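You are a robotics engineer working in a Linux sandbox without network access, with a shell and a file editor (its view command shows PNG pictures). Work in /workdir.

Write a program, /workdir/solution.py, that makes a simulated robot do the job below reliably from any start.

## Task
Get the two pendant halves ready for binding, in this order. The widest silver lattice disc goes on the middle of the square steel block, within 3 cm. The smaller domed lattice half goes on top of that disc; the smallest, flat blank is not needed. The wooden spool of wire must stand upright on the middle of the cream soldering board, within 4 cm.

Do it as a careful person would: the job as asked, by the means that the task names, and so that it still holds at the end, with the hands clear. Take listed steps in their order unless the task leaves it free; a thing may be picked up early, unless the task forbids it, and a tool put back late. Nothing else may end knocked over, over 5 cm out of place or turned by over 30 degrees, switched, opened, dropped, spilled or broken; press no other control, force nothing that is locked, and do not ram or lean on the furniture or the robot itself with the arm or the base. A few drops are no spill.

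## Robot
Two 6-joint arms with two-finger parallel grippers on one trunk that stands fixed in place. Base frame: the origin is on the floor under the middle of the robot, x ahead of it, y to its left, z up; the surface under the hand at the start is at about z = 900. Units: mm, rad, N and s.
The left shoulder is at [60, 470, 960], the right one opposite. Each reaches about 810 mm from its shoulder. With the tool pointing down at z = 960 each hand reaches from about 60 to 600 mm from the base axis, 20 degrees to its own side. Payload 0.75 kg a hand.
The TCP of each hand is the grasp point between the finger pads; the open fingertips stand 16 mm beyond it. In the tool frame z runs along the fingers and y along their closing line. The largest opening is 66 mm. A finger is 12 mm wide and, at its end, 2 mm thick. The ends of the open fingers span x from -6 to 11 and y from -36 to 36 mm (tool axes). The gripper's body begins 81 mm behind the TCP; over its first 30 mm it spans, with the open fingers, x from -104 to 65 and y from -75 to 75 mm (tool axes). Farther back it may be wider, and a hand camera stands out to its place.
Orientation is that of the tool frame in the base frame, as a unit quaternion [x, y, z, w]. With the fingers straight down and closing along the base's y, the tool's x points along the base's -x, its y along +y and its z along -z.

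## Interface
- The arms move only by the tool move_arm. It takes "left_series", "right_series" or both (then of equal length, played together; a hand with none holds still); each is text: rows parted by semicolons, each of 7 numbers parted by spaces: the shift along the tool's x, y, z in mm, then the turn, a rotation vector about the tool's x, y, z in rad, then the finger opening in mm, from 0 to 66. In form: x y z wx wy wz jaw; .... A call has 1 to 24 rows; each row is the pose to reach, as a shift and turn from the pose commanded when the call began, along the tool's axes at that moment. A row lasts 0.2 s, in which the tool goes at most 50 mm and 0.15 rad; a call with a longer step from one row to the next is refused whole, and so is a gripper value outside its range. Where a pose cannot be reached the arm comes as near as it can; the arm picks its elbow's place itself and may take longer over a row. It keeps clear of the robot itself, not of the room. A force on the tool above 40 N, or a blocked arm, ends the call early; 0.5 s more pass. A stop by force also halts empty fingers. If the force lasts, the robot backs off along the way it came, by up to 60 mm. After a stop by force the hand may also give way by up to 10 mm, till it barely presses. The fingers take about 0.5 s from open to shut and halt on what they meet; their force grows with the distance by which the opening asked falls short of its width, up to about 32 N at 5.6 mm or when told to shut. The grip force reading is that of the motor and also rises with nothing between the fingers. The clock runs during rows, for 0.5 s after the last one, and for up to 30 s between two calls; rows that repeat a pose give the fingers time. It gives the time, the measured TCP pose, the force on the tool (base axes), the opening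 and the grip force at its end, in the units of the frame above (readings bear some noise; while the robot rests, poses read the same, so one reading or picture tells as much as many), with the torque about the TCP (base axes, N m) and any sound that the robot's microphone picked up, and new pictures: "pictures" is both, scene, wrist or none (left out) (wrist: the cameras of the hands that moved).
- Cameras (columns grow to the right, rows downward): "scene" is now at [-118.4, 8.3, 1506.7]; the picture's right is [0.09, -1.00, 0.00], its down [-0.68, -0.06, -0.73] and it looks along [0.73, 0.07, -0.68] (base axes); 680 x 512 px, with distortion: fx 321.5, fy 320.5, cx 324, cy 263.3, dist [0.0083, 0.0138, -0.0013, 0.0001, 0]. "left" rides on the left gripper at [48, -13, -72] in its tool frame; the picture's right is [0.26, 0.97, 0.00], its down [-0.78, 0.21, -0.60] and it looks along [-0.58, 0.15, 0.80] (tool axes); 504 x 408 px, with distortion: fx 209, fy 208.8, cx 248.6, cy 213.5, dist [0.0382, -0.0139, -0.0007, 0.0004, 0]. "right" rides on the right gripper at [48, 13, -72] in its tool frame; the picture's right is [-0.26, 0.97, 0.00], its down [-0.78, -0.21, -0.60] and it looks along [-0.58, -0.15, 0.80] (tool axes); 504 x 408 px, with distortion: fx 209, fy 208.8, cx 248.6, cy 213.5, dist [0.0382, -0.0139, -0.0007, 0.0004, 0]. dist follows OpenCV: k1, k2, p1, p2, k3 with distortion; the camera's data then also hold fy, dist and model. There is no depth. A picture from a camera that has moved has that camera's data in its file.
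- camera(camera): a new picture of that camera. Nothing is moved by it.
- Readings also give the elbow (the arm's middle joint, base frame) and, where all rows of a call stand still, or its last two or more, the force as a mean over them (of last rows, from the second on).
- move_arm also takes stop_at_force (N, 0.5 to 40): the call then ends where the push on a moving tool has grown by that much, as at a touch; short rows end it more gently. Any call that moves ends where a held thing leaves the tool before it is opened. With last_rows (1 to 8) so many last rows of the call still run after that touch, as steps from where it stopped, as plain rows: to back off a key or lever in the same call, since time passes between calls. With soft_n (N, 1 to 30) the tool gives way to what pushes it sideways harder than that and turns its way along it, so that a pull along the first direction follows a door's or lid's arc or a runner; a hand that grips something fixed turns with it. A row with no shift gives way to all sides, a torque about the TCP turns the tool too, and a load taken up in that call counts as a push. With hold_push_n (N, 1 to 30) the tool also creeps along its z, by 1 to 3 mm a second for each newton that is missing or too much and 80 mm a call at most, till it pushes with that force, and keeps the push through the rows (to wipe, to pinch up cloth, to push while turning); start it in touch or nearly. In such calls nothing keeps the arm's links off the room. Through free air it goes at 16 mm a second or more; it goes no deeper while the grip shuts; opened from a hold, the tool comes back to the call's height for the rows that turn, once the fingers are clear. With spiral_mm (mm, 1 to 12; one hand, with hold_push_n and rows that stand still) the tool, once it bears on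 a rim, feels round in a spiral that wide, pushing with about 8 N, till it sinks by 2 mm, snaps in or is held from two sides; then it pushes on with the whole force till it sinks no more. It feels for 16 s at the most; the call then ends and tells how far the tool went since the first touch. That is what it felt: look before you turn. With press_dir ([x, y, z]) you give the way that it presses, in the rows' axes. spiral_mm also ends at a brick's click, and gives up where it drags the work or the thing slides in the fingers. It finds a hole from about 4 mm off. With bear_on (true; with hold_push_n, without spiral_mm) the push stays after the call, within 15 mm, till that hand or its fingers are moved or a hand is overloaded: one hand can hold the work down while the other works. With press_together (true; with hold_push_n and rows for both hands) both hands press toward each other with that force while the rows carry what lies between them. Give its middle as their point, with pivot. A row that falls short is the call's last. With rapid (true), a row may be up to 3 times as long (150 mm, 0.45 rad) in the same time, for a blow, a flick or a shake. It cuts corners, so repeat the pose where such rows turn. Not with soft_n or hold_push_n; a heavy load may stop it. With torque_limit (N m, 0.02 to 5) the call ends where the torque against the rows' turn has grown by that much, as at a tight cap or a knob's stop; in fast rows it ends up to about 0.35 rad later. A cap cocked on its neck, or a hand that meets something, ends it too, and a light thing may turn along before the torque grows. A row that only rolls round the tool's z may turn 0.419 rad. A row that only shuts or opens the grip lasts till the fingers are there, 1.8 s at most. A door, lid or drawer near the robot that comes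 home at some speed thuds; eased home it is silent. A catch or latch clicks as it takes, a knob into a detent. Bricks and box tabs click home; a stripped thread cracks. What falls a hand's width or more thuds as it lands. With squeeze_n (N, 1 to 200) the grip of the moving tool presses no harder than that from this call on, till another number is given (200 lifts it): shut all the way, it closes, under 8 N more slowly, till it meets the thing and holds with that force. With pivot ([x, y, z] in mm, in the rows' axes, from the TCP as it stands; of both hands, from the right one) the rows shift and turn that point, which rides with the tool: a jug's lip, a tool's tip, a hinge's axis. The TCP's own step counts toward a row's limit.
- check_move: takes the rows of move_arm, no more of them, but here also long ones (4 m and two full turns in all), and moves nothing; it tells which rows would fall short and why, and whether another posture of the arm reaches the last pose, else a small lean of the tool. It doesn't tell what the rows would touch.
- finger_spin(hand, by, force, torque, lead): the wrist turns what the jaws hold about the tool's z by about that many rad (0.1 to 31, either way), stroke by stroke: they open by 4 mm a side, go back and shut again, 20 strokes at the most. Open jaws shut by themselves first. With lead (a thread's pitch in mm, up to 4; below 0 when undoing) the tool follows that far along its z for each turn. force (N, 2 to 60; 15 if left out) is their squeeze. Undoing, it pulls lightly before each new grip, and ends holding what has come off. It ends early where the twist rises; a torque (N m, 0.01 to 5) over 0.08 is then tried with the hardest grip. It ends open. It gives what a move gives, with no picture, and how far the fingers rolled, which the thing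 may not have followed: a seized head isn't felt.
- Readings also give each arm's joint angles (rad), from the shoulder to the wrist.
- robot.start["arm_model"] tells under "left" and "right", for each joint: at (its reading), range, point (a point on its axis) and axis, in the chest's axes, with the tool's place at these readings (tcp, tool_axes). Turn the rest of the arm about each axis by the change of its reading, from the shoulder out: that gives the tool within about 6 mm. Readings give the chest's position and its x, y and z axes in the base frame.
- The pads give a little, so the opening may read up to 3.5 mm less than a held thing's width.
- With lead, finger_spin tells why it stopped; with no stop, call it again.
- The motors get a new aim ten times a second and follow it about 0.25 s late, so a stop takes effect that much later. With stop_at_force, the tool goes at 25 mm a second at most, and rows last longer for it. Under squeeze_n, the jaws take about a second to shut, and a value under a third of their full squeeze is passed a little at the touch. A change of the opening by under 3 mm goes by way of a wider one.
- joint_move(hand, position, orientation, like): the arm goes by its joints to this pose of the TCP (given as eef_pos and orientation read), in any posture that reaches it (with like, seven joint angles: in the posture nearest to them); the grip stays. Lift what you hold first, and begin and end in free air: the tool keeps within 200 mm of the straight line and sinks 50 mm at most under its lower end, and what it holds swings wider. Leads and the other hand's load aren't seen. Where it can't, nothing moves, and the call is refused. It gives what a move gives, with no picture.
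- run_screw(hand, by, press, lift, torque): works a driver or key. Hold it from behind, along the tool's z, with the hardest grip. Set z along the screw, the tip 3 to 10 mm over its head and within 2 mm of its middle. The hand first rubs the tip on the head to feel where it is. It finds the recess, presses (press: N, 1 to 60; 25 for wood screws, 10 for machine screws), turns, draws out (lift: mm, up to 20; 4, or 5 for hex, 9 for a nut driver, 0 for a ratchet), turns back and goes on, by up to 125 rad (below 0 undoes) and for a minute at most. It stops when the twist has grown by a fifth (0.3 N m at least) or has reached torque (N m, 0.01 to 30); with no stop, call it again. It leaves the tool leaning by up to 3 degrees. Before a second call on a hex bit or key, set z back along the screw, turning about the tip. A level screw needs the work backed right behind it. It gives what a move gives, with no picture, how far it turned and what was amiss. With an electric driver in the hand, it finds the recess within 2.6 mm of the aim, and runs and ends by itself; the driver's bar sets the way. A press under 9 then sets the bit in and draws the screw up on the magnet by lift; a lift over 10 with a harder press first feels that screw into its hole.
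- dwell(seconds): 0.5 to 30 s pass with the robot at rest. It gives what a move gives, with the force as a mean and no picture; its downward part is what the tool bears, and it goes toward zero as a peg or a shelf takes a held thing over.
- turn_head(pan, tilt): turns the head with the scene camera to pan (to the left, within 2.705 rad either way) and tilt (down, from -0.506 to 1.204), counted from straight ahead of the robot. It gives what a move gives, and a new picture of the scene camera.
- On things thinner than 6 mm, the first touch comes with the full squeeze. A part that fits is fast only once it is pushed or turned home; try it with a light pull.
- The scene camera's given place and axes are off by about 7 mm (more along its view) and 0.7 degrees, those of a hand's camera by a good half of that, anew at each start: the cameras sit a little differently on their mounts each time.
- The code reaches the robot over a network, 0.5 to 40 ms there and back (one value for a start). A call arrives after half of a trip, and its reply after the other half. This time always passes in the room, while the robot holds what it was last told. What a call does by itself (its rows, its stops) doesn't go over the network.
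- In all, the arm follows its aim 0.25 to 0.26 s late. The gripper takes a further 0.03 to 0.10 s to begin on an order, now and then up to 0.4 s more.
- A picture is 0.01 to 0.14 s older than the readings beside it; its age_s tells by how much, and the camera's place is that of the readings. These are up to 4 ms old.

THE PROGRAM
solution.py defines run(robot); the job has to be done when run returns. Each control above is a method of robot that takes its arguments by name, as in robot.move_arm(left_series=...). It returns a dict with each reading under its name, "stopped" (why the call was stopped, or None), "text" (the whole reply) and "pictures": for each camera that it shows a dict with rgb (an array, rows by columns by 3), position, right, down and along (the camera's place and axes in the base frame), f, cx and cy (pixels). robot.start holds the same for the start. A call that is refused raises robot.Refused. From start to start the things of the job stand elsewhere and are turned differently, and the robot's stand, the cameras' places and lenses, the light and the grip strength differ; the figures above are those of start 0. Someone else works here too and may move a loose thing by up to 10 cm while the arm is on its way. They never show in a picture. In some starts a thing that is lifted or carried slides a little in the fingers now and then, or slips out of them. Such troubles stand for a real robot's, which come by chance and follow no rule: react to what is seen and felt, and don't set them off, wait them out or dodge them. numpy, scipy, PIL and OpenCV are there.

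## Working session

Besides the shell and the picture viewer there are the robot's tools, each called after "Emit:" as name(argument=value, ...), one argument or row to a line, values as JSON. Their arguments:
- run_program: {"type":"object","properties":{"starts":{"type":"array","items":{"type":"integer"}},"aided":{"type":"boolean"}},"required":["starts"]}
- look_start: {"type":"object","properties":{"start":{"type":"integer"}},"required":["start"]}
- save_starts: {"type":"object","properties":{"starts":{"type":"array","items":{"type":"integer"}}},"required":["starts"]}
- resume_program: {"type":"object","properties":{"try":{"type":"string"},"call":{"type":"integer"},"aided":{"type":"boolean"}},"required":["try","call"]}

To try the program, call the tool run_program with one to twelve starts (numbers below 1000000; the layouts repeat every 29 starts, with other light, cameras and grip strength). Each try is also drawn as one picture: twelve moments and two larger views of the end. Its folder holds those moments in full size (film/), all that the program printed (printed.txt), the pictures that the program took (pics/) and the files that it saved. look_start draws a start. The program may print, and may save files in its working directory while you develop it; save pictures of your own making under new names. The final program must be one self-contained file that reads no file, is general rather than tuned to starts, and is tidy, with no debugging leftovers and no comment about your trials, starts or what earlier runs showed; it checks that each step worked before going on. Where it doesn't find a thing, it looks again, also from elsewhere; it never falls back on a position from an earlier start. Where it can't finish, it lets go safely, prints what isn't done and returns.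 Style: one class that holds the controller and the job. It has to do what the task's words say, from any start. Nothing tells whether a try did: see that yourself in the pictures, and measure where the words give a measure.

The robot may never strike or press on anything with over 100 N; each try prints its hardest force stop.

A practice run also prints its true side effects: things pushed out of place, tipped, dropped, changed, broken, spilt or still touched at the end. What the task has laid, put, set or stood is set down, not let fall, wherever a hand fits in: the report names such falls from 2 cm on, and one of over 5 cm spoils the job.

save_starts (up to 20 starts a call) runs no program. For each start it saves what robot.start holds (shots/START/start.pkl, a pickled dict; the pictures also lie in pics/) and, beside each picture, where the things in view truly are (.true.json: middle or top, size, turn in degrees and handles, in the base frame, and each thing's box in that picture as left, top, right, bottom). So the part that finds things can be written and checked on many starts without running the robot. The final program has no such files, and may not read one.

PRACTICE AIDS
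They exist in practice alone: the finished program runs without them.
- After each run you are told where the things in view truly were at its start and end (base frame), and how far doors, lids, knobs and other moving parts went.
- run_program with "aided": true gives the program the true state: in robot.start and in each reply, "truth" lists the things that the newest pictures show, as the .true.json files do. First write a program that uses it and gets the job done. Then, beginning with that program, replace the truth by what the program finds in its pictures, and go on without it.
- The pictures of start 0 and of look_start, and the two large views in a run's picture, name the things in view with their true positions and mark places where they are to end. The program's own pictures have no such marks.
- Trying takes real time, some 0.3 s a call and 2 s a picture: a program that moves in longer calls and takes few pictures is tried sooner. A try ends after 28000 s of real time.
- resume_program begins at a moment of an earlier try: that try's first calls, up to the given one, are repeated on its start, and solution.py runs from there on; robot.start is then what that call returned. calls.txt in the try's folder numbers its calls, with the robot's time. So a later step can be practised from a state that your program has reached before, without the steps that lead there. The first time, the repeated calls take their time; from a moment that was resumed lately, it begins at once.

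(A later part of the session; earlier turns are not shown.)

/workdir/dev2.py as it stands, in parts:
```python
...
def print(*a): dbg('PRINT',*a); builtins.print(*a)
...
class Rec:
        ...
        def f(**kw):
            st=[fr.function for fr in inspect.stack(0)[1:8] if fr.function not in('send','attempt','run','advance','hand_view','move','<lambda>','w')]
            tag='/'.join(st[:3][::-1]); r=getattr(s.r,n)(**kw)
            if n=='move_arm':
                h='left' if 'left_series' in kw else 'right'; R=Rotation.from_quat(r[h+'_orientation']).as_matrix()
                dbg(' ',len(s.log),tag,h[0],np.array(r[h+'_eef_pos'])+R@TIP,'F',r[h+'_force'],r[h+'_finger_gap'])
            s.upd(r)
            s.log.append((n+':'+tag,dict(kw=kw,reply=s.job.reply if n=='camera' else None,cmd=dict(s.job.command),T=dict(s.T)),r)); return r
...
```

```bash
cd /workdir && cat src/15_fingers.py src/18_outline.py src/20_rim.py src/22_slab.py src/24_spool.py src/30_scene.py; cat dev2.py build.sh summ.py show.py
```

```text
# -------------------------------------------------------------- fingertips

def find_fingertip(view, outline):
    """Pixel of a finger's near corner, and the contrast of its outline; view and outline are in the tool frame."""
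    corners = project(view, outline)
    inside = corners.mean(0)
    bright = blur(np.log(view.rgb.max(-1) + 25), 0.7)
    shifts = level_grid([0, 0], 30, 0.5, 0)[..., :2]
    edges = []
    for a, b in zip(corners[:-1], corners[1:]):
        normal = np.array([b[1] - a[1], a[0] - b[0]]) / length(b - a)
        normal *= 1.2 * np.sign(normal @ (a - inside))
        steps = [pick_pixels(bright, shifts + point + normal) - pick_pixels(bright, shifts + point - normal)
                 for point in np.linspace(a, b, 14)[1:-1]]
        edges.append(np.sqrt(np.maximum(steps, 0)).mean(0))
    score = np.mean(edges, 0) + np.min(edges, 0)
    i, j = np.unravel_index(score.argmax(), score.shape)
    return corners[1] + shifts[i, j], float(np.min(edges, 0)[i, j])


def calibrate_mount(view, gap):
    """Camera pose in the tool frame that puts the fingertips where the picture shows them, or None."""
    outlines = [(FINGER_OUTLINE + [0, gap / 2, 0]) * [1, side, 1] for side in (-1, 1)]
    pixels, contrasts = zip(*(find_fingertip(view, outline) for outline in outlines))
    corners = [outline[1] for outline in outlines]
    sight = (TIP - view.eye) / length(TIP - view.eye)

    def moved(change):
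        return SimpleNamespace(eye=view.eye + change[:3], axes=turn(sight * change[3]) @ view.axes,
                               lens=view.lens, dist=view.dist, contrast=min(contrasts))

    change = least_squares(lambda trial: (project(moved(trial), corners) - pixels).ravel(), np.zeros(4)).x
    if min(contrasts) < 0.3 or length(change[:3]) > 16 or abs(change[3]) > 0.04:
        return None
    return moved(change)


# ---------------------------------------------------------------- outlines

def make_search(view, centre, half, step, margin):
    """A level grid of places, and a probe that averages an image over points around each of them."""
    places = level_grid(centre, half, step, centre[2])
    rows, columns = places.shape[:2]
    margin = step * np.ceil(margin / step + 1)
    levels = {}

    def probe(image, points):
        total = np.zeros((rows, columns), np.float32)
        for x, y, z in points:
            key = id(image), round(z)
            if key not in levels:
                levels[key] = sample(view, image, level_grid(centre, np.add(half, margin), step, centre[2] + key[1]))
            i, j = round((margin + x) / step), round((margin + y) / step)
            total += levels[key][i:i + rows, j:j + columns]
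        return total / len(points)

    return places, probe


def peaks(score, places, count=1, apart=30.0):
    """The best (score, place) pairs, some way apart."""
    score, found = score.copy(), []
    for _ in range(count):
        index = np.unravel_index(score.argmax(), score.shape)
        found.append((float(score[index]), places[index]))
        score[np.linalg.norm(places - places[index], axis=-1) < apart] = -np.inf
    return found


def fit_outline(view, image, shape, pose, spreads, reaches, order, clear):
    """Shift, tilt and turn a shape (points and tangents) onto the steps (order 1) or ridges (order 2) near it.

    The pose is x, y, z, two tilts and the yaw; spreads tell how far each may be from the one given.
    """
    points, tangents = shape
    first = pose = np.array(pose, float)

    def pixels_at(trial, model=points):
        return project(view, trial[:3] + model @ (turn([trial[3], trial[4], 0]) @ turn(UP * trial[5])).T)

    for reach in reaches:
        pixels = pixels_at(pose)
        along = pixels_at(pose, points + tangents) - pixels
        normals = np.c_[-along[:, 1], along[:, 0]] / (np.linalg.norm(along, axis=1)[:, None] + 1e-9)
        inside = np.all((pixels > reach + 2) & (pixels < np.array(image.shape[1::-1]) - reach - 3), axis=1)
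        offsets = np.arange(-reach - 4, reach + 4.01, 0.2)
        profile = pick_pixels(image, pixels[:, None] + normals[:, None] * offsets[None, :, None])
        edge = -ndimage.gaussian_filter(profile, (0.6, 5.0), order=(0, order), mode="nearest")[:, 20:-20]
        found = pixels + normals * offsets[20:-20][edge.argmax(1)][:, None]
        weight = np.clip(edge.max(1) * 5 ** order / clear, 0, 1) * inside

        def misses(trial):
            return np.clip(((pixels_at(trial) - found) * normals).sum(1), -99, 99)

        pose = least_squares(lambda trial: np.r_[misses(trial) * weight, (trial - first) / spreads], pose,
                             loss=forgiving(len(points), reach / 5), x_scale=[1, 1, 1, 0.03, 0.03, 0.03],
                             max_nfev=15).x
    seen = float(np.mean((np.abs(misses(pose)) < 0.3 * reaches[-1]) & (weight > 0.5)))
    return SimpleNamespace(centre=pose[:3], tilt=pose[3:5], yaw=pose[5], seen=seen, view=view, image=image,
                           pixels=pixels_at(pose))


def forgiving(count, scale):
    """A loss that lets the first count residuals be outliers and keeps the others quadratic."""
    def loss(squares):
        softness = np.where(np.arange(len(squares)) < count, scale ** 2, 1e6)
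        ratio = 1 + squares / softness
        return np.array([softness * np.log(ratio), 1 / ratio, np.zeros(len(squares))])
    return loss


def ring(radius, z=0.0, count=96):
    return radius * circle(count) + z * UP, np.cross(UP, circle(count)) / 10


# ---------------------------------------------------------- lattice pieces

def wire_images(view, guess, half):
    """Two images in which silver wire stands out from what it lies on: one to search in and one to fit to."""
    ground = float(np.percentile(greyness(sample(view, view.rgb, level_grid(guess, max(half, 25), 3, guess[2]))), 30))
    if ground < 0.75:
        return (np.minimum(greyness(blur(view.rgb, 0.6)), 1.0),
                0.5 * (view.rgb[..., 1] + view.rgb[..., 2]) - ground * view.rgb[..., 0])
    grey = blur(view.rgb.mean(-1), 0.5)
    contrast = np.abs(grey - cv2.medianBlur(grey.astype(np.uint8), 11))
    return np.minimum(contrast / 25, 1.0), np.minimum(contrast, 40)


def find_rim(view, guess, half, tilt=(0.0, 0.0), tilt_spread=0.1, rise=14.0):
    """Centre and tilt of the lattice rim that shows best near the guess, and the share of it that is seen."""
    coarse, fine = wire_images(view, guess, half)
    places, probe = make_search(view, guess, half, 1.0, 28)
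    rim = circle(48) @ turn([*tilt, 0]).T
    best = []
    for z in np.arange(-rise, rise + 1, 2.0):
        on, outside, inside = (probe(coarse, (RIM_RADIUS + offset) * rim + z * UP) for offset in (0, 3, -3))
        best += peaks(on - 0.85 * outside - 0.15 * inside, places + z * UP)
    centre = max(best, key=lambda peak: peak[0])[1]
    return fit_outline(view, fine, ring(RIM_RADIUS), [*centre, *tilt, 0],
                       [50, 50, 50, tilt_spread, tilt_spread, 1e-3], (4, 3, 2, 2), 2, 2.0)


def bowl_depth(steep, slant):
    """Depth of a lattice below its rim at which two views of it agree best, and how well they do."""
    flat = level_grid([0, 0], 20, 0.4, 0)
    share = (flat ** 2).sum(-1) / RIM_RADIUS ** 2
    tilt = turn([*slant.tilt, 0])
    depths = np.arange(-10, 10.1, 0.25)
    agreement = []
    for depth in depths:
        surface = (flat - UP * (depth * (1 - share))[..., None]) @ tilt.T
        patterns = []
        for rim in (steep, slant):
            patch = sample(rim.view, rim.image, rim.centre + surface)
            detail = blur(patch, 1.2) - blur(patch, 6)
            patterns.append((detail / np.sqrt(blur(detail ** 2, 10) + 1))[share < 0.6])
        agreement.append(np.corrcoef(*patterns)[0, 1])
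    best = int(np.argmax(np.nan_to_num(agreement)))
    return depths[best], agreement[best]


# --------------------------------------------------------- block and board

def grey_image(view):
    """About 0.4 on grey or cream, -0.4 on the red bench and 0 where it is too dark to tell."""
    rgb = blur(view.rgb, 0.6)
    return np.clip(np.log(greyness(rgb) / 0.68), -0.5, 0.4) * np.clip((rgb.max(-1) - 15) / 30, 0, 1)


def slab_shape(name, yaw, eye, count):
    """The outline of a slab from an eye's place relative to it. The block's sides mirror the bench."""
    side, height = SLABS[name]
    points, tangents = [], []
    for outward in circle(4):
        faces_eye = (turn(UP * yaw) @ outward) @ eye > side / 2
        drop = height if name == "board" and faces_eye else 0.0
        along = np.cross(UP, outward)
        points += [side * (outward / 2 + share * along) - drop * UP for share in np.linspace(-0.44, 0.44, count)]
        tangents += [along] * count
    return np.array(points), np.array(tangents)


def find_slab(view, name, guess, half, near):
    """The middle of a slab's top and its yaw. Only a near view tells its height too."""
    image = grey_image(view)
    places, probe = make_search(view, guess, half, 2.5, SLABS[name][0] * 0.75 + 8)
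    best = (-np.inf, guess, 0.0)
    for yaw in np.arange(0, np.pi / 2, np.pi / 30):
        points, tangents = (part @ turn(UP * yaw).T for part in slab_shape(name, yaw, view.eye - guess, 8))
        outward = np.cross(tangents, UP) * np.resize([4.0, 8.0], len(points))[:, None]
        for rise in (-12, -8, -4, 0, 4, 8, 12) if near else (-25, 0, 25):
            score = probe(image, points - outward + rise * UP) - probe(image, points + outward + rise * UP)
            index = np.unravel_index(score.argmax(), score.shape)
            if score[index] > best[0]:
                best = (score[index], places[index] + rise * UP, yaw)
    score, centre, yaw = best
    spreads, reaches = ([20, 20, 8, 0.02, 0.02, 1], (12, 8, 5, 5)) if near else ([50, 50, 50, 1e-3, 1e-3, 1], (4, 3))
    slab = fit_outline(view, image, slab_shape(name, yaw, view.eye - centre, 24), [*centre, 0, 0, yaw],
                       spreads, reaches, 1, 0.07)
    if not near:
        slab.centre = along_sight(view, slab.centre, guess[2])
    slab.side, slab.score = SLABS[name][0], score
    return slab


# ------------------------------------------------------------------- spool

def log_colours(view):
    """Redness, yellowness and brightness, as logarithms so that a colour cast only offsets them."""
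    red, green, blue = np.moveaxis(np.log(blur(view.rgb, 0.6) + 12), -1, 0)
    return red - green, green - blue, (red + green) / 2


def search_spool(view, guess, half, rises=(0.0,), count=1):
    """The best (score, foot) for a standing spool: a wooden round with a hole, over glinting grey wire."""
    redness, yellowness, brightness = log_colours(view)
    glint = blur(np.abs(brightness - blur(brightness, 5 * view.lens[0, 0] / length(view.eye - guess))), 1.0)
    places, probe = make_search(view, guess, half, 2.0, 46)
    toward = at_height(view.eye - guess, 0) / length((view.eye - guess)[:2])
    across = np.cross(UP, toward)

    def hue(points):
        return probe(redness, points) + 1j * probe(yellowness, points)

    best = []
    for rise in rises:
        top = (SPOOL_HEIGHT + rise) * UP
        flange = top + 10 * circle(12)
        wire = np.array([12 * toward + side * across + (z + rise) * UP for side in (-8, 0, 8) for z in (14, 24, 34)])
        quarters = np.array([hue(part) for part in np.split(flange, 4)])
        face, body = quarters.mean(0), hue(wire)
        around = np.sort([np.abs(hue(top + part) - face) for part in np.split(26 * circle(24), 8)], 0)
        beside = np.minimum(*(probe(glint, wire + side * 34 * across) for side in (-1, 1)))
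        signs = [2.2 - np.abs(quarters - WOOD_HUE).max(0) / 0.13,
                 around[1:4].mean(0) / 0.1,
                 (face - body).imag / 0.07,
                 2.5 - np.abs(body) / 0.2,
                 (probe(glint, wire) - beside) / 0.09,
                 (probe(brightness, flange) - probe(brightness, [top])) / 0.15]
        best += peaks(np.min(signs, 0) + 0.25 * np.minimum(signs, 2.0).mean(0), places + rise * UP, count)
    return sorted(best, key=lambda peak: -peak[0])[:count]


def find_spool(view, guess, half):
    """The foot of a standing spool, from the outlines of its flanges in a near view from above."""
    score, foot = search_spool(view, guess, half, (-16, -8, 0, 8, 16))[0]
    redness, yellowness, _ = log_colours(view)
    face = [sample(view, image, (foot + ring(10, SPOOL_HEIGHT)[0])[None]).mean() for image in (redness, yellowness)]
    wood = -np.minimum(np.hypot(redness - face[0], 2 * np.minimum(yellowness - face[1], 0)), 0.4)
    top, bottom = ring(SPOOL_RADIUS, SPOOL_HEIGHT, 64), ring(SPOOL_RADIUS, 0, 64)
    near = bottom[0] @ (view.eye - foot) > 0
    top[0][near] -= FLANGE * UP
    shape = [np.vstack([upper, lower[near]]) for upper, lower in zip(top, bottom)]
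    spool = fit_outline(view, wood, shape, [*foot, 0, 0, 0], [20, 20, 20, 0.02, 0.02, 1e-3], (8, 6, 4, 3), 1, 0.02)
    spool.score = score
    return spool


def is_spool(found):
    return found.score > 1.1 and found.seen > 0.45


# --------------------------------------------------------------- the scene

def covered(view, things):
    """The pixels in which these things show."""
    mask = np.zeros(view.rgb.shape[:2], np.uint8)
    for x, y, radius, top in (post for thing in things for post in thing.posts):
        corners = np.vstack([ring(radius + 4, z, 12)[0] for z in (BENCH, top)]) + [x, y, 0]
        cv2.fillConvexPoly(mask, cv2.convexHull(project(view, corners).round().astype(np.int32)), 1)
    return mask > 0


def sectors(probe, image, radius):
    return np.sort([probe(image, part) for part in np.split(radius * circle(24), 8)], 0)


def lattices_on_bench(view, known):
    """The (score, foot) of small grey rounds that lie free on the bench; clear ones score over 1."""
    grey = grey_image(view)
    grey[known] = np.median(sample(view, grey, level_grid(MIDDLE, EXTENT, 10.0, BENCH)))
    places, probe = make_search(view, MIDDLE + 3 * UP, EXTENT, 2.0, 40)
    around = sectors(probe, grey, 27)[4:].mean(0) / 2 + sectors(probe, grey, 39)[4:].mean(0) / 2
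    return peaks((sectors(probe, grey, 13)[:4].mean(0) - around) / 0.3, places - 3 * UP, 6)


def lattices_on_slab(view, slab, known):
    """The (score, foot) of small patterned rounds on a slab's plain top; clear ones score over 1."""
    places = level_grid(slab.centre, 0.75 * slab.side, 2.0, slab.centre[2])
    top = ((inset(slab, places) > 9) & (sample(view, np.float32(known), places) == 0)).astype(np.float32)
    brightness = sample(view, log_colours(view)[2], places)
    pattern = np.abs(brightness - blur(brightness * top, 2.5) / (blur(top, 2.5) + 1e-6))
    round_patch = np.float32(np.linalg.norm(level_grid([0, 0], 20, 2.0, 0), axis=-1) <= 20)
    score = cv2.filter2D(np.minimum(pattern, 0.12) * top, -1, round_patch / round_patch.sum()) / 0.035
    return peaks(score, places, 2, 36.0)


def other_things(view, known):
    """Posts as tall as the picture allows, wherever it shows something that is neither bench nor known."""
    redness = blur(log_colours(view)[0], 0.8)
    thing = ((ndimage.grey_closing(blur(redness, 2), 51) - redness > 0.22) & ~known).astype(np.uint8)
    thing = cv2.morphologyEx(thing, cv2.MORPH_OPEN, np.ones((3, 3), np.uint8))
    feet = level_grid(MIDDLE, EXTENT, 10.0, BENCH)
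    heights = 10.0 * np.cumprod([sample(view, thing, feet + z * UP) for z in range(5, 60, 10)], 0).sum(0)
    return np.c_[feet[heights > 0][:, :2], np.full((heights > 0).sum(), 5.0), BENCH + heights[heights > 0]]


def shine(view, foot):
    """How brightly a lattice piece mirrors the lamp: the shallow disc does so least and the flat blank most."""
    patch = sample(view, view.rgb, level_grid(foot, 11, 2.0, foot[2] + 3))
    return float(np.log(patch.mean() + 1) + 4 * np.log(greyness(patch)).mean())


def read_scene(view):
    """What the head's camera shows: the slabs, what may be the spool or a lattice piece, and other things."""
    slabs = {name: find_slab(view, name, MIDDLE + height * UP, EXTENT, False) for name, (_, height) in SLABS.items()}
    spools = []
    for score, foot in search_spool(view, MIDDLE, EXTENT, count=2):
        for slab in slabs.values():
            raised = along_sight(view, foot + SPOOL_HEIGHT * UP, slab.centre[2] + SPOOL_HEIGHT)
            if inset(slab, raised) > 0:
                foot = raised - SPOOL_HEIGHT * UP
        if score > 1.0:
            spools.append(SimpleNamespace(foot=foot, clear=score > 1.5, rank=-score,
                                          posts=round_post(foot, SPOOL_RADIUS, SPOOL_HEIGHT)))
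    for slab in slabs.values():
        slab.posts = slab_posts(slab)
    behind_spool = covered(view, [spool for spool in spools if spool.clear])
    known = behind_spool | covered(view, slabs.values())
    found = lattices_on_bench(view, known)
    for slab in slabs.values():
        found += lattices_on_slab(view, slab, behind_spool)
    lattices = [SimpleNamespace(foot=foot, clear=score > 1, rank=shine(view, foot),
                                posts=round_post(foot, RIM_RADIUS + 1, HEIGHTS["dome"]))
                for score, foot in found if score > 0.6]
    known |= covered(view, [lattice for lattice in lattices if lattice.clear])
    return SimpleNamespace(slabs=slabs, spools=spools, lattices=lattices, others=other_things(view, known))


import pickle, traceback, inspect, builtins
np.set_printoptions(precision=1,suppress=True,linewidth=200)
DBG=[]
def dbg(*a): DBG.append(' '.join(str(x) for x in a))
def print(*a): dbg('PRINT',*a); builtins.print(*a)
NAMES={'disc':'part-formed pendant half','dome':'finished pendant half','spool':'binding wire spool','block':'steel bench block','board':'soldering board'}
class Rec:
    def __init__(s,robot):
        s.r=robot; s.start=robot.start; s.Refused=robot.Refused; s.log=[('start',{},robot.start)]; s.T={}; s.job=None; s.upd(robot.start)
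    def upd(s,r):
        for th in r.get('truth') or []:
            if 'centre' in th and 'size' in th:
                old=s.T.get(th['name']); s.T[th['name']]=th
                if old and 'ring' not in th['name'].split() and (length(np.array(old['centre'])-th['centre'])>2.5 or abs(old.get('tilt',0)-th.get('tilt',0))>2): dbg('      T',th['name'][:9],th['centre'],th.get('tilt'))
    def __getattr__(s,n):
        def f(**kw):
            st=[fr.function for fr in inspect.stack(0)[1:8] if fr.function not in('send','attempt','run','advance','hand_view','move','<lambda>','w')]
            tag='/'.join(st[:3][::-1]); r=getattr(s.r,n)(**kw)
            if n=='move_arm':
                h='left' if 'left_series' in kw else 'right'; R=Rotation.from_quat(r[h+'_orientation']).as_matrix()
                dbg(' ',len(s.log),tag,h[0],np.array(r[h+'_eef_pos'])+R@TIP,'F',r[h+'_force'],r[h+'_finger_gap'])
            s.upd(r)
            s.log.append((n+':'+tag,dict(kw=kw,reply=s.job.reply if n=='camera' else None,cmd=dict(s.job.command),T=dict(s.T)),r)); return r
        return f
def spy(name,show):
    g=globals()[name]
    def w(*a,**k):
        r=g(*a,**k); dbg('   *',name,show(r)); return r
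    globals()[name]=w
def run(robot):
    DBG.clear(); R=Rec(robot); j=R.job=PendantJob(R)
    fit=lambda r:f'{r.centre} tilt {np.degrees(r.tilt)} seen {r.seen:.2f} score {getattr(r,"score",0):.2f}'
    for n in('find_rim','find_slab','find_spool'): spy(n,fit)
    spy('bowl_depth',lambda r:f'{r[0]} {r[1]:.2f}'); spy('calibrate_mount',lambda r:r and f'{r.eye} {r.contrast:.2f}')
    spy('plan_grip',lambda g:g and f'{g.name} {g.hand} cost {g.cost:.2f} lean {g.lean:.2f} head {g.heading:.2f} {g.last_heading:.2f}')
    spy('plan_carry',lambda w:f'top {max(p[2] for p,_ in w):.0f} first {w[0][0]} mid {w[len(w)//2][0]} end {w[-1][0]}')
    spy('read_scene',lambda S:' '.join(f'{k}{t.foot.astype(int)}{"+" if t.clear else "-"}{t.rank:.1f}' for k,T in(('S',S.spools),('L',S.lattices)) for t in T))
    hv=j.hand_view
    def hand_view(h,reply=None):
        v=hv(h,reply); R.log[-1][1]['cam']=(v.eye,v.axes); dbg(' ',len(R.log)-1,'picture'); return v
    j.hand_view=hand_view
    try:
        globals().get('hook',lambda *a:None)(j,R); j.run()
    except Exception: dbg(traceback.format_exc()); builtins.print(traceback.format_exc()[-300:])
    finally: pickle.dump(R.log,open('log.pkl','wb')); open('debug.txt','w').write('\n'.join(DBG)+'\n')
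#!/bin/bash
cd /workdir; cat src/*.py "$@" > solution.py; python3 check.py
from show import *
import re
for r in expand(sys.argv[1]):
    D=open(rundir(r)+'/debug.txt').read().split('\n'); L=loadlog(r); loadlog.cache_clear()
    F=max((length(rep[h+'_force']),tag.split(':')[1],i) for i,(tag,x,rep) in enumerate(L) if tag.startswith('move') for h in HANDS)
    seen=lambda n:min([float(m) for l in D if n in l for m in re.findall(r'seen ([\d.]+)',l)] or [9])
    print(r,len(L),f'F {F[0]:.0f} {F[1]}@{F[2]}','rim',seen('find_rim'),'slab',seen('find_slab'),'spool',seen('find_spool'),'depth',[l.split()[-2:] for l in D if 'bowl' in l].__repr__().replace("'",""),' '.join(l.split()[3][0]+l.split()[7] for l in D if 'plan_grip' in l and 'None' not in l),'top',max([int(l.split()[3]) for l in D if 'plan_carry' in l] or [0]))
from lib import *
import functools
def rundir(run):
    run=str(run)
    if ':' in run:
        a,b=run.split(':'); return f'/workdir/runs/{int(a):03d}_start{b}'
    return sorted(glob.glob(f'/workdir/runs/{int(run):03d}_*'))[0]
def runs(n): return [f'{n}:{s}' for s in sorted(int(d.split('start')[-1]) for d in glob.glob(f'/workdir/runs/{int(n):03d}_*'))]
@functools.lru_cache(None)
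def loadlog(run): return pickle.load(open(rundir(run)+'/log.pkl','rb'))
def pics(L,pat):
    for i,(tag,x,r) in enumerate(L):
        if any(tag.endswith(p) or p==str(i) for p in pat.split(',')):
            for c,p in (r.get('pictures') or {}).items():
                v=make_view(p)
                if 'cam' in x: v.eye,v.axes=x['cam']
                v.tag=tag; v.i=i; v.cam=c; v.T=x.get('T'); v.reply=x.get('reply'); v.truth=r.get('truth'); v.x=x
                yield v
def bgr(v): return np.ascontiguousarray(v.rgb[...,::-1].astype(np.uint8))
def expand(a): return [q for r in a.split(',') for q in ([r] if ':' in r else runs(r))]
if __name__=='__main__':
    V=[(r,v) for r in expand(sys.argv[1]) for v in pics(loadlog(r),sys.argv[2])]
    sheet([bgr(v) if v.cam=='scene' else bgr(v)[:300] for r,v in V],int(sys.argv[3]),'v/a.png',float(sys.argv[4]),labels=[f'{r} {v.i} {v.tag.split(":")[-1]}' for r,v in V])
NAMES={'disc':'part-formed pendant half','dome':'finished pendant half','spool':'binding wire spool','die':'medium doming die','blank':'pendant blank','block':'steel bench block','board':'soldering board'}
def tpos(things,k):
    for t in things:
        if t['name']==NAMES[k] and 'centre' in t: return np.array(t['centre'])
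    for t in things:
        if t['name']==NAMES[k] and 'top' in t: return np.array(t['top'])
def surveys(rs=None):
    for r in rs or runs(5)+runs(6):
        v=next(pics(loadlog(r),'survey')); v.name=r; yield v
def starts(n=40):
    import json
    for s in range(n):
        v=make_view(pickle.load(open(f'shots/{s}/start.pkl','rb'))['pictures']['scene']); v.truth=json.load(open(f'shots/{s}/pics/000_scene.true.json'))['things']; v.name=f's{s}'; yield v
def dots(im,px,col=(0,255,0),k=1):
    for p in px: cv2.circle(im,(int(round(p[0]*k+(k-1)/2)),int(round(p[1]*k+(k-1)/2))),1,col,-1)
    return im
def allsurveys(rs=None):
    for r in rs or runs(5)+runs(6):
        V=list(pics(loadlog(r),'survey'))
        for v in ([V[0],V[-1]] if len(V)>2 else V[:1]): v.name=f'{r}.{v.i}'; yield v
def crop(v,p,r=16,k=4):
    u,w=project(v,p).round().astype(int); im=cv2.copyMakeBorder(bgr(v),r,r,r,r,0)[w:w+2*r,u:u+2*r]; return cv2.resize(im,None,fx=k,fy=k,interpolation=cv2.INTER_CUBIC)
```

```bash
cd /workdir && ls runs | tail -15; head -70 runs/009_start22/debug.txt | cut -c1-190
```

```text
007_start1
007_start17
008_start0
009_start1
009_start12
009_start17
009_start2
009_start22
009_start3
009_start4
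009_start5
009_start6
009_start7
009_start8
009_start9
  1 survey/park/follow l [ 267.   645.8 1124.1] F [10.2, 8.5, 9.0] 66.0
  2 survey/park/follow l [ 215.9  713.7 1126.1] F [-5.9, -9.9, -11.7] 66.0
  3 survey/park/follow r [ 216.7 -712.1 1115. ] F [-6.8, 10.4, -9.7] 66.0
   * find_slab [610.1 137.6 920. ] tilt [-0. -0.] seen 1.00 score 0.55
   * find_slab [ 382.2 -245.   914. ] tilt [0. 0.] seen 1.00 score 0.50
   * read_scene S[598   0 900]+-2.1 S[ 732 -236  900]--1.1 L[318 102 900]+4.0 L[458 212 900]+3.6 L[ 610 -426  900]+4.8
   * plan_grip disc left cost 0.74 lean 0.50 head -0.58 -0.54
  5 examine/look_down_on/follow l [ 446.7  221.  1012. ] F [-15.1, 10.1, -5.5] 66.0
   * calibrate_mount [ 49.8 -11.  -71. ] 0.62
  6 picture
   * find_rim [451.6 196.  904. ] tilt [-1.6 -1.2] seen 0.92 score 0.00
  7 examine/follow l [451.8 199.  934.6] F [2.5, -0.3, 6.8] 66.0
  8 picture
   * find_rim [449.6 199.8 905.8] tilt [-3.1  1.1] seen 0.95 score 0.00
   * bowl_depth 3.25 0.90
  9 surround_half/reach/follow l [450.1 203.1 910.3] F [2.3, -2.4, 7.2] 56.0
  10 surround_half/reach/follow l [450.7 203.1 910.2] F [4.4, -2.8, -6.6] 56.0
  11 surround_half/reach/follow l [449.3 201.1 916.7] F [4.0, -2.6, -7.4] 56.0
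  12 picture
   * find_rim [450.4 201.3 906.3] tilt [-3.   1.1] seen 0.96 score 0.00
  13 surround_half/sink/nudge l [449.4 200.6 917.2] F [0.6, 0.0, -3.8] 56.0
  14 surround_half/sink/nudge l [451.5 199.5 918.6] F [6.6, -4.0, 0.7] 56.0
  15 surround_half/sink/nudge l [451.9 198.9 917.7] F [7.7, -5.9, 3.5] 56.0
PRINT Trouble: the fingers did not get down around the disc.
  16 survey/park/follow l [ 452.1  203.9 1011.8] F [0.3, -0.1, -9.6] 56.0
  17 survey/park/follow l [ 214.1  712.7 1126.1] F [-6.2, -10.9, -11.7] 66.0
   * find_slab [610.3 137.6 920. ] tilt [-0. -0.] seen 1.00 score 0.55
   * find_slab [ 382.1 -244.9  914. ] tilt [0. 0.] seen 1.00 score 0.50
   * read_scene S[600  -2 900]+-2.2 S[ 732 -236  900]--1.1 L[318 102 900]+4.0 L[458 212 900]+3.6 L[ 610 -426  900]+4.8
   * plan_grip disc left cost 0.74 lean 0.50 head -0.58 -0.54
  19 examine/look_down_on/follow l [ 447.9  218.3 1011.2] F [-14.9, 10.7, -5.8] 66.0
  20 picture
   * find_rim [450.6 196.3 904.6] tilt [-1.5 -0.6] seen 0.94 score 0.00
  21 examine/follow l [450.  198.4 934.7] F [3.4, -1.1, 6.5] 66.0
  22 picture
   * find_rim [449.3 200.1 905.4] tilt [-3.  1.] seen 0.95 score 0.00
   * bowl_depth 3.25 0.92
  23 surround_half/reach/follow l [450.7 203.9 909.7] F [1.9, -3.6, 7.0] 56.0
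  24 surround_half/reach/follow l [450.1 204.  910.7] F [5.1, -4.4, -5.5] 56.0
  25 surround_half/reach/follow l [449.  202.5 915.4] F [4.2, -2.5, -6.2] 56.0
  26 picture
   * find_rim [450.5 201.7 906.1] tilt [-2.9  1.1] seen 0.94 score 0.00
  27 surround_half/sink/nudge l [450.  200.7 916.9] F [2.0, 0.4, -2.9] 56.0
  28 surround_half/sink/nudge l [452.2 198.9 918.2] F [8.9, -6.0, 1.8] 56.0
  29 surround_half/sink/nudge l [453.  198.5 918.3] F [7.1, -4.8, 4.3] 56.0
PRINT Trouble: the fingers did not get down around the disc.
  30 survey/park/follow l [ 450.9  200.5 1010.4] F [1.1, 1.3, -9.5] 56.0
  31 survey/park/follow l [ 215.8  713.6 1125.9] F [-6.2, -10.0, -10.8] 66.0
   * find_slab [610.1 137.7 920. ] tilt [-0. -0.] seen 1.00 score 0.55
   * find_slab [ 382.3 -245.   914. ] tilt [0. 0.] seen 1.00 score 0.50
   * read_scene S[600  -2 900]+-2.2 S[ 732 -236  900]--1.2 L[318 102 900]+4.0 L[458 212 900]+3.5 L[ 610 -426  900]+4.8
   * plan_grip disc left cost 0.74 lean 0.50 head -0.58 -0.54
  33 examine/look_down_on/follow l [ 447.5  219.4 1011.9] F [-14.0, 9.5, -5.9] 66.0
  34 picture
   * find_rim [451.2 196.2 904.1] tilt [-1.4 -1.1] seen 0.94 score 0.00
  35 examine/follow l [450.1 197.9 933.2] F [1.5, -0.8, 6.1] 66.0
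  36 picture
   * find_rim [449.2 200.1 905.5] tilt [-3.   1.1] seen 0.95 score 0.00
   * bowl_depth 3.5 0.91
  37 surround_half/reach/follow l [449.6 203.2 910.3] F [0.8, -1.6, 7.4] 56.0
  38 surround_half/reach/follow l [449.2 204.5 910. ] F [-2.6, 0.4, -9.0] 56.0
  39 surround_half/reach/follow l [449.9 202.4 915.1] F [0.7, -0.5, -7.5] 56.0
  40 picture
   * find_rim [450.6 201.6 906.2] tilt [-2.9  1.2] seen 0.96 score 0.00
  41 surround_half/sink/nudge l [451.4 199.9 916.7] F [2.1, -1.8, -3.7] 56.0
  42 surround_half/sink/nudge l [453.  198.5 918.1] F [9.2, -5.5, 0.6] 56.0
  43 surround_half/sink/nudge l [453.7 198.  918.1] F [7.4, -5.5, 2.8] 56.0
PRINT Trouble: the fingers did not get down around the disc.
  44 survey/park/follow l [ 453.2  199.9 1010.6] F [0.3, 0.7, -9.2] 56.0
  45 survey/park/follow l [ 215.8  713.9 1124.4] F [-6.1, -11.2, -12.3] 66.0
```

```bash
cd /workdir && cat > sinks.py <<'E'
import sys,re,glob
for d in sorted(glob.glob(f'runs/{int(sys.argv[1]):03d}_*')):
    if len(sys.argv)>3 and d.split('start')[1] not in sys.argv[3].split(','): continue
    seq=[];last=None;n=0
    for l in open(d+'/debug.txt'):
        m=re.match(r'\s+(\d+) (\S+) (\w) \[(.*?)\] F \[(.*?)\] (\S+)',l)
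        if not m: continue
        p=[float(x) for x in m[4].split()]; f=[float(x) for x in m[5].split(',')]
        if 'sink' in m[2]:
            if not seq: seq=[last]; tag=m[2].split('/')[0]+'@'+m[1]
            seq.append((p,f))
        else:
            if seq and sys.argv[2] in tag and n<6:
                n+=1; print(d[-2:],tag[-12:],f'({seq[0][0][0]:.0f},{seq[0][0][1]:.0f})',' '.join(f'{p[2]-900:.1f}/{f[2]:.0f}' for p,f in seq))
            seq=[]
        last=(p,f)
E
python3 sinks.py 9 half; python3 sinks.py 9 set_
```

```text
t1 ound_half@17 (265,239) 21.8/6 17.9/7 13.1/7 9.3/7 8.1/7 6.6/6 4.9/8
t1 ound_half@47 (313,92) 24.0/7 19.5/5 15.4/7 12.3/7 10.1/6 8.2/6 7.4/6
12 ound_half@10 (428,154) 15.1/4 10.1/6 6.2/6 3.4/5 2.2/6 0.7/6 0.3/9
12 ound_half@42 (447,4) 17.9/6 14.4/5 9.7/8 5.9/5 4.0/5 2.8/6 1.8/6
12 ound_half@88 (449,4) 17.5/6 12.9/6 9.3/6 5.9/6 4.6/6 2.5/6 0.2/5
17 ound_half@10 (435,149) 15.8/6 13.5/7 9.3/6 6.0/6 4.1/6 1.5/6
17 ound_half@45 (292,-67) 21.0/7 14.4/6 10.6/6 5.6/4 5.7/6 5.6/7 3.9/6 1.6/7
t2 ound_half@10 (449,288) 16.1/7 12.6/8 8.3/8 3.8/7 3.1/8 0.8/7 -0.3/6
t2 ound_half@54 (287,138) 18.3/8 13.8/8 9.7/7 6.7/8 5.1/7 4.3/7 2.4/8 1.4/7
22 ound_half@13 (449,201) 16.7/-7 17.2/-4 18.6/1 17.7/4
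22 ound_half@27 (449,202) 15.4/-6 16.9/-3 18.2/2 18.3/4
22 ound_half@41 (450,202) 15.1/-8 16.7/-4 18.1/1 18.1/3
22 ound_half@55 (451,203) 16.2/-9 17.3/-2 18.4/2 18.5/3
22 ound_half@69 (449,203) 15.4/-9 16.0/-4 17.6/2 17.7/4
22 ound_half@83 (450,203) 15.3/-8 17.0/-3 18.2/1 18.2/4
t3 ound_half@20 (318,211) 14.2/7 9.6/8 5.3/7 1.2/8 0.4/8 -1.2/8 -2.6/10
t3 ound_half@38 (321,215) 9.5/7 5.5/8 2.0/8 -0.4/8 -2.0/8 -2.4/11
t3 ound_half@67 (396,91) 16.3/-9 17.4/-1 18.3/1 17.3/3
t3 ound_half@81 (396,91) 14.9/-10 15.9/-4 17.3/1 17.3/3
t3 ound_half@95 (396,92) 16.8/-9 17.5/-5 18.9/-1 19.4/4
t3 und_half@109 (395,92) 16.3/-7 18.0/-3 19.2/3 18.7/4
t4 ound_half@10 (375,211) 13.5/7 10.0/7 6.2/7 3.2/7 1.3/7 0.0/8
t4 ound_half@41 (279,63) 18.0/6 13.6/8 9.3/7 5.1/6 2.8/5 0.6/6
t5 ound_half@10 (291,211) 16.4/8 12.3/8 8.0/7 4.6/8 2.4/6 1.2/7 0.2/7
t5 ound_half@62 (426,-40) 18.1/5 14.4/6 10.2/6 6.2/6 5.1/6 3.3/5
t6 ound_half@10 (394,433) 17.6/8 13.1/8 8.7/8 7.9/8 5.8/8 5.0/8
t6 ound_half@46 (285,266) 21.7/9 17.5/8 13.7/8 9.1/9 7.7/9 6.2/8
t7 ound_half@10 (464,171) 17.6/5 13.5/7 10.1/7 7.1/7 5.2/6 4.1/6
t7 ound_half@40 (372,171) 22.0/7 18.7/6 14.1/8 10.8/7 8.7/8 7.8/7 5.4/7
t8 ound_half@10 (364,338) 12.3/9 7.4/7 3.4/8 1.7/7 0.4/7 -0.6/7 -2.0/8
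t8 ound_half@43 (356,230) 17.2/7 13.2/7 7.5/7 4.8/6 3.1/7 1.2/7 0.1/7
t9 ound_half@10 (278,261) 14.9/8 10.9/7 7.3/8 3.0/8 1.5/8 -0.1/8
t9 ound_half@43 (264,197) 19.7/7 15.2/7 11.0/8 7.3/7 6.1/8 4.2/7 2.3/8
t1 set_down@28 (484,117) 40.4/-3 35.9/-1 36.0/4 32.8/5 27.4/6 24.6/5 24.1/9
t1 set_down@60 (487,114) 42.7/5 39.4/6 36.0/7 31.8/7 29.6/5 28.7/6 28.6/7 28.6/8
12 set_down@21 (669,109) 31.2/5 28.8/6 24.2/6 21.3/7 18.7/9 18.6/10 18.6/10
12 set_down@58 (672,106) 33.0/-5 33.0/-4
12 set_down@106 (671,106) 33.1/7 29.3/6 22.7/6 22.3/11 22.3/9 22.3/12
12 set_down@134 (477,-178) 40.2/-2 38.5/3 37.1/6 33.4/6 29.3/6 27.3/7 26.8/6 26.9/8 26.6/8
17 set_down@20 (558,8) 35.2/-2 31.0/-2 29.4/2 24.8/2 25.2/6
17 set_down@61 (565,4) 33.2/6 29.8/7 24.7/5 23.4/7 23.3/6 23.4/8 23.3/6
17 set_down@89 (305,-270) 44.1/-3 42.1/-0 40.3/5 37.8/8 33.2/8 31.7/8 30.6/11 30.4/12
t2 set_down@23 (636,105) 31.9/-4 30.5/0 29.5/4 26.4/5 18.9/6 18.3/11 18.2/9
t2 set_down@69 (642,105) 36.3/5 30.7/7 24.5/5 22.1/7 21.7/10 21.7/11
t2 set_down@99 (374,-108) 44.1/-6 45.5/5 40.0/3 30.7/3 28.9/2 27.9/4 27.9/4 27.9/5
t3 set_down@49 (492,198) 30.1/-9 30.6/-3 31.8/0 31.7/4
t3 set_down@176 (493,197) 32.0/6 26.3/6 22.5/6 21.6/7 21.5/8 21.3/10 21.3/9
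t3 set_down@206 (340,-113) 38.7/-6 40.0/2 41.6/4 39.9/5 35.0/5 33.0/5 31.3/6 28.6/6 28.5/8 28.5/9 28.5/9
t4 set_down@20 (511,197) 35.6/-4 33.7/3 31.2/6 28.8/8 23.7/6 22.8/6 20.7/7 20.2/9 20.3/9
t4 set_down@54 (514,192) 36.0/6 31.5/7 29.0/7 24.5/7 23.9/8 23.8/7
t4 set_down@79 (334,-156) 57.8/-2 56.4/3 55.5/7 51.1/7 47.2/7 42.6/7 40.3/7 39.6/6 38.1/5 38.0/8 38.0/10
t5 set_down@22 (524,56) 35.9/-5 33.4/1 31.4/0 26.8/6 23.0/5 21.8/6 20.6/6 19.6/10 19.5/12
t5 set_down@74 (529,55) 37.4/6 33.3/5 26.7/6 26.0/6 25.7/6 24.5/6 24.0/8 23.1/12 22.6/13 22.3/14
t5 set_down@103 (347,-156) 47.7/-3 44.0/-1 44.1/6
t6 set_down@22 (604,147) 42.4/-9 43.2/5 37.5/4 29.3/3 25.9/3 25.8/3 23.5/3 23.1/2 22.2/3 22.2/3 22.2/4
t6 set_down@60 (608,148) 47.2/6 41.8/4 40.4/6 36.6/8 30.9/5 27.0/7 27.1/5 26.4/11 26.0/12 25.7/12
t6 set_down@92 (323,-16) 46.4/-6 48.7/0 49.1/2 47.6/3
t7 set_down@20 (602,160) 36.6/-4 32.8/-4 31.7/2 29.0/6 23.9/6 22.4/8 22.4/10
t7 set_down@54 (604,157) 44.7/6 40.6/5 38.6/6 34.2/6 30.3/6 27.3/5 26.8/5 26.6/9
t7 set_down@86 (358,-103) 55.0/1 55.3/6 53.1/6 47.6/4 44.5/5 44.5/5 44.3/8 44.2/8
t8 set_down@22 (544,143) 35.4/-4 35.0/7 30.7/6 26.7/6 22.4/7 20.5/5 18.1/6 17.6/6 17.5/8
t8 set_down@56 (549,144) 36.3/7 31.8/6 27.2/6 25.4/6 23.7/6 22.7/6 21.2/8 20.9/9 20.6/12
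t8 set_down@86 (299,-76) 43.5/-2 45.7/2 47.8/4 47.1/6
t9 set_down@21 (514,195) 34.9/-4 33.3/4 32.2/7 27.7/6 24.4/6 22.5/6 20.6/6 19.8/5 19.9/7 19.7/10
t9 set_down@57 (519,194) 37.9/6 34.2/6 30.3/7 26.7/6 25.0/6 23.6/7 23.5/7 23.3/10
t9 set_down@84 (307,-131) 46.5/-1 46.0/2 44.7/7 40.7/6 36.3/6 32.9/8 32.8/9 32.5/10 32.4/11
```

```bash
cd /workdir && grep -n -A28 "plan_grip spool" runs/009_start1/debug.txt | head -34 | cut -c1-150; echo; grep -n -A52 "plan_grip spool" runs/009_start8/debug.txt | head -54 | cut -c1-150
```

```text
127:   * plan_grip spool left cost 0.99 lean 0.65 head -0.71 -1.05
128-  74 examine/look_down_on/follow l [ 499.   112.1 1036.4] F [-15.5, 13.0, -6.4] 65.6
129-  75 examine/look_down_on/follow l [ 534.2   61.1 1018.5] F [-20.2, 18.7, -9.3] 65.6
130-  76 picture
131-   * find_spool [586.7  18.7 905.6] tilt [-1.4  0.4] seen 0.76 score 2.53
132-  77 examine/follow l [566.6  35.9 961.4] F [2.8, -3.0, 5.1] 65.6
133-  78 picture
134-   * find_spool [583.3  22.9 907.2] tilt [-2.9 -1.3] seen 0.73 score 2.44
135-  79 surround_spool/reach/follow l [569.7  36.8 950.6] F [2.7, -3.2, 6.7] 65.6
136-  80 surround_spool/reach/follow l [569.1  36.1 954.9] F [-4.1, 4.6, -7.4] 65.6
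137-  81 surround_spool/reach/follow l [586.1  21.  921.5] F [-21.6, 20.0, -3.6] 65.6
138-  82 surround_spool/reach/follow l [587.   19.8 924.6] F [22.7, -19.6, 1.9] 65.6
139-  83 grasp/set_jaw l [587.7  20.7 923. ] F [25.2, -22.5, 1.1] 30.9
140-   * plan_carry top 961 first [587.7  20.7 960.6] mid [461.8   0.  960.6] end [345.7 -19.  960.6]
141-  84 carry/reach/follow l [588.6  20.3 950.6] F [18.2, -16.2, 5.4] 0.0
142-      T binding w [564.0, 53.0, 917.0] 90
143-PRINT Trouble: stopped in row 4 (left hand): the held thing left the tool; the commanded pose is now the measured one.
144-  85 survey/park/follow l [ 572.3   34.4 1037.8] F [20.4, -18.5, 6.2] 0.0
145-  86 survey/park/follow l [ 262.   649.4 1120.3] F [8.4, 6.3, 6.4] 66.0
146-  87 survey/park/follow l [ 212.2  717.6 1116.4] F [-4.8, -10.3, -9.8] 66.0
147-   * find_slab [470.  116.2 920. ] tilt [-0. -0.] seen 1.00 score 0.58
148-   * find_slab [363.7 -64.4 914. ] tilt [-0.  0.] seen 1.00 score 0.49
149-   * read_scene L[ 496 -390  900]+5.2 L[642 570 900]-4.5 L[582  38 900]-3.8 L[482 117 920]+5.1 L[462  87 920]-5.1
150-PRINT Trouble: the spool is not in view.
151-   * find_slab [471.6 118.3 920. ] tilt [ 0. -0.] seen 1.00 score 0.57
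152-   * find_slab [365.2 -63.2 914. ] tilt [-0.  0.] seen 1.00 score 0.48
153-   * read_scene S[496  66 900]--1.0 L[ 500 -390  900]+5.2 L[584  40 900]-3.8 L[480 119 920]+5.1 L[516 115 920]-3.9
154:   * plan_grip spool left cost 2.97 lean 0.60 head -1.25 -1.05
155-  90 examine/look_down_on/follow l [ 469.9  119.9 1036.9] F [-18.5, 13.3, -10.5] 66.0
156-  91 examine/look_down_on/follow l [ 485.1   95.3 1028. ] F [-21.1, 15.9, -10.5] 66.0
157-  92 picture
158-   * find_spool [555.4  49.6 863.6] tilt [0.5 0.8] seen 0.55 score 1.86
159-  93 examine/follow l [548.   75.  928.4] F [2.6, -2.4, 5.7] 66.0
160-  94 picture

115:   * plan_grip spool left cost 2.49 lean 0.95 head -0.58 -1.39
116-  71 examine/look_down_on/follow l [ 549.1  162.8 1042.8] F [-16.5, 11.9, -6.3] 65.7
117-  72 examine/look_down_on/follow l [ 614.9  103.8 1018. ] F [-22.0, 13.9, -6.7] 65.7
118-  73 picture
119-   * find_spool [687.1  73.9 893.9] tilt [ 1.1 -1.4] seen 0.81 score 2.06
120-  74 examine/follow l [656.8  93.1 980.2] F [2.2, -2.6, 6.2] 65.7
121-  75 picture
122-   * find_spool [683.3  70.5 891.8] tilt [ 2.5 -0.5] seen 0.61 score 1.82
123-  76 surround_spool/reach/follow l [663.8  79.6 933.6] F [-19.5, 13.9, 1.0] 65.7
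124-  77 surround_spool/reach/follow l [690.4  65.4 907.6] F [-28.2, 16.7, -0.4] 65.7
125-  78 surround_spool/reach/follow l [692.1  63.9 911.9] F [1.1, -1.5, -1.0] 65.7
126-  79 grasp/set_jaw l [691.7  63.6 911.9] F [-4.6, 1.4, 0.3] 31.0
127-      T binding w [685.0, 73.0, 925.0] 0
128-   * plan_carry top 948 first [691.7  63.6 947.8] mid [489.6  31.1 947.8] end [296.6   0.1 947.8]
129-  80 carry/reach/follow l [693.2  63.7 943.3] F [-1.1, -1.2, -9.2] 31.0
130-      T binding w [685.0, 73.0, 957.0] 1
131-  81 sight_goal/carry/follow l [472.4  29.6 947.2] F [13.9, -11.4, -5.6] 31.0
132-      T binding w [473.0, 43.0, 960.0] 2
133-  82 sight_goal/carry/follow l [296.9   1.9 944.7] F [10.8, -13.4, -4.7] 31.0
134-      T binding w [301.0, 14.0, 955.0] 3
135-  83 picture
136-   * find_slab [297.3 -64.9 910.4] tilt [ 1.6 -0.7] seen 0.64 score 0.24
137-  84 hover/reach/follow l [300.1 -74.3 942.6] F [-8.6, 13.7, 1.1] 31.0
138-      T binding w [305.0, -64.0, 950.0] 1
139-  85 hover/reach/follow l [298.6 -75.6 943.5] F [-5.0, 4.6, -2.0] 31.0
140-  86 set_down/sink/nudge l [298.9 -76.7 945.7] F [-1.8, 3.5, 2.1] 31.0
141-  87 set_down/sink/nudge l [299.4 -78.1 947.8] F [1.7, -2.5, 3.8] 31.0
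142-  88 set_down/sink/nudge l [300.1 -78.8 947.1] F [1.4, -1.0, 5.6] 31.0
143-  89 set_down/release/nudge l [300.3 -77.9 945.7] F [1.0, -0.9, 2.2] 31.0
144-  90 set_down/release/set_jaw l [300.4 -77.4 944.9] F [-3.4, 5.5, 1.6] 66.0
145-      T binding w [324.0, -100.0, 931.0] 90
146-  91 release/reach/follow l [293.2 -39.7 983.1] F [8.2, -15.1, -3.8] 66.0
147-  92 confirm/look_down_on/follow l [ 292.9  -36.7 1015. ] F [-10.8, 23.5, -9.2] 66.0
148-  93 picture
149-   * find_slab [319.5 -43.1 913.5] tilt [ 1.6 -0.9] seen 0.68 score 0.31
150-   * find_spool [318.4 -68.  898. ] tilt [-1.2  0.4] seen 0.44 score 0.80
151-PRINT Trouble: the spool does not show on the middle of the board.
152-  94 survey/park/follow l [ 266.8  645.8 1123.8] F [9.4, 8.5, 8.2] 66.0
153-  95 survey/park/follow l [ 215.1  714.4 1121.3] F [-5.8, -10.7, -9.7] 66.0
154-   * find_slab [541.9 130.  920. ] tilt [-0. -0.] seen 1.00 score 0.54
155-   * find_slab [308.1 -63.4 914. ] tilt [0. 0.] seen 0.97 score 0.47
156-   * read_scene S[ 646 -202  900]--1.1 L[ 590 -350  900]+5.2 L[562 133 920]+5.1 L[528 121 920]-4.9 L[ 329 -101  914]+3.8 L[ 329 -137  914]+4.1
157:   * plan_grip spool right cost 2.58 lean 0.60 head 0.93 1.27
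158-  97 examine/look_down_on/follow r [ 591.8 -255.6 1021.6] F [-22.6, -6.1, -8.6] 66.0
159-  98 examine/look_down_on/follow r [ 615.9 -245.3 1013.9] F [-25.4, -6.2, -8.7] 66.0
160-  99 picture
161-   * find_spool [ 667.2 -237.7  906.7] tilt [-0.7  1.1] seen 0.20 score 1.18
162-PRINT Trouble: looking for the spool at [ 646. -202.] showed nothing.
163-  100 survey/park/follow r [ 234.2 -691.8 1123.8] F [-6.4, 9.0, -11.5] 66.0
164-  101 survey/park/follow r [ 215.5 -715.  1122.5] F [-5.0, 10.9, -10.9] 66.0
165-   * find_slab [542. 130. 920.] tilt [-0. -0.] seen 1.00 score 0.54
166-   * find_slab [308.1 -63.4 914. ] tilt [0. 0.] seen 0.97 score 0.47
167-   * read_scene S[ 646 -202  900]--1.0 L[ 590 -350  900]+5.2 L[562 133 920]+5.1 L[528 121 920]-4.9 L[ 329 -101  914]+3.8 L[ 329 -137  914]+4.1
168:   * plan_grip spool right cost 2.58 lean 0.60 head 0.93 1.27
```

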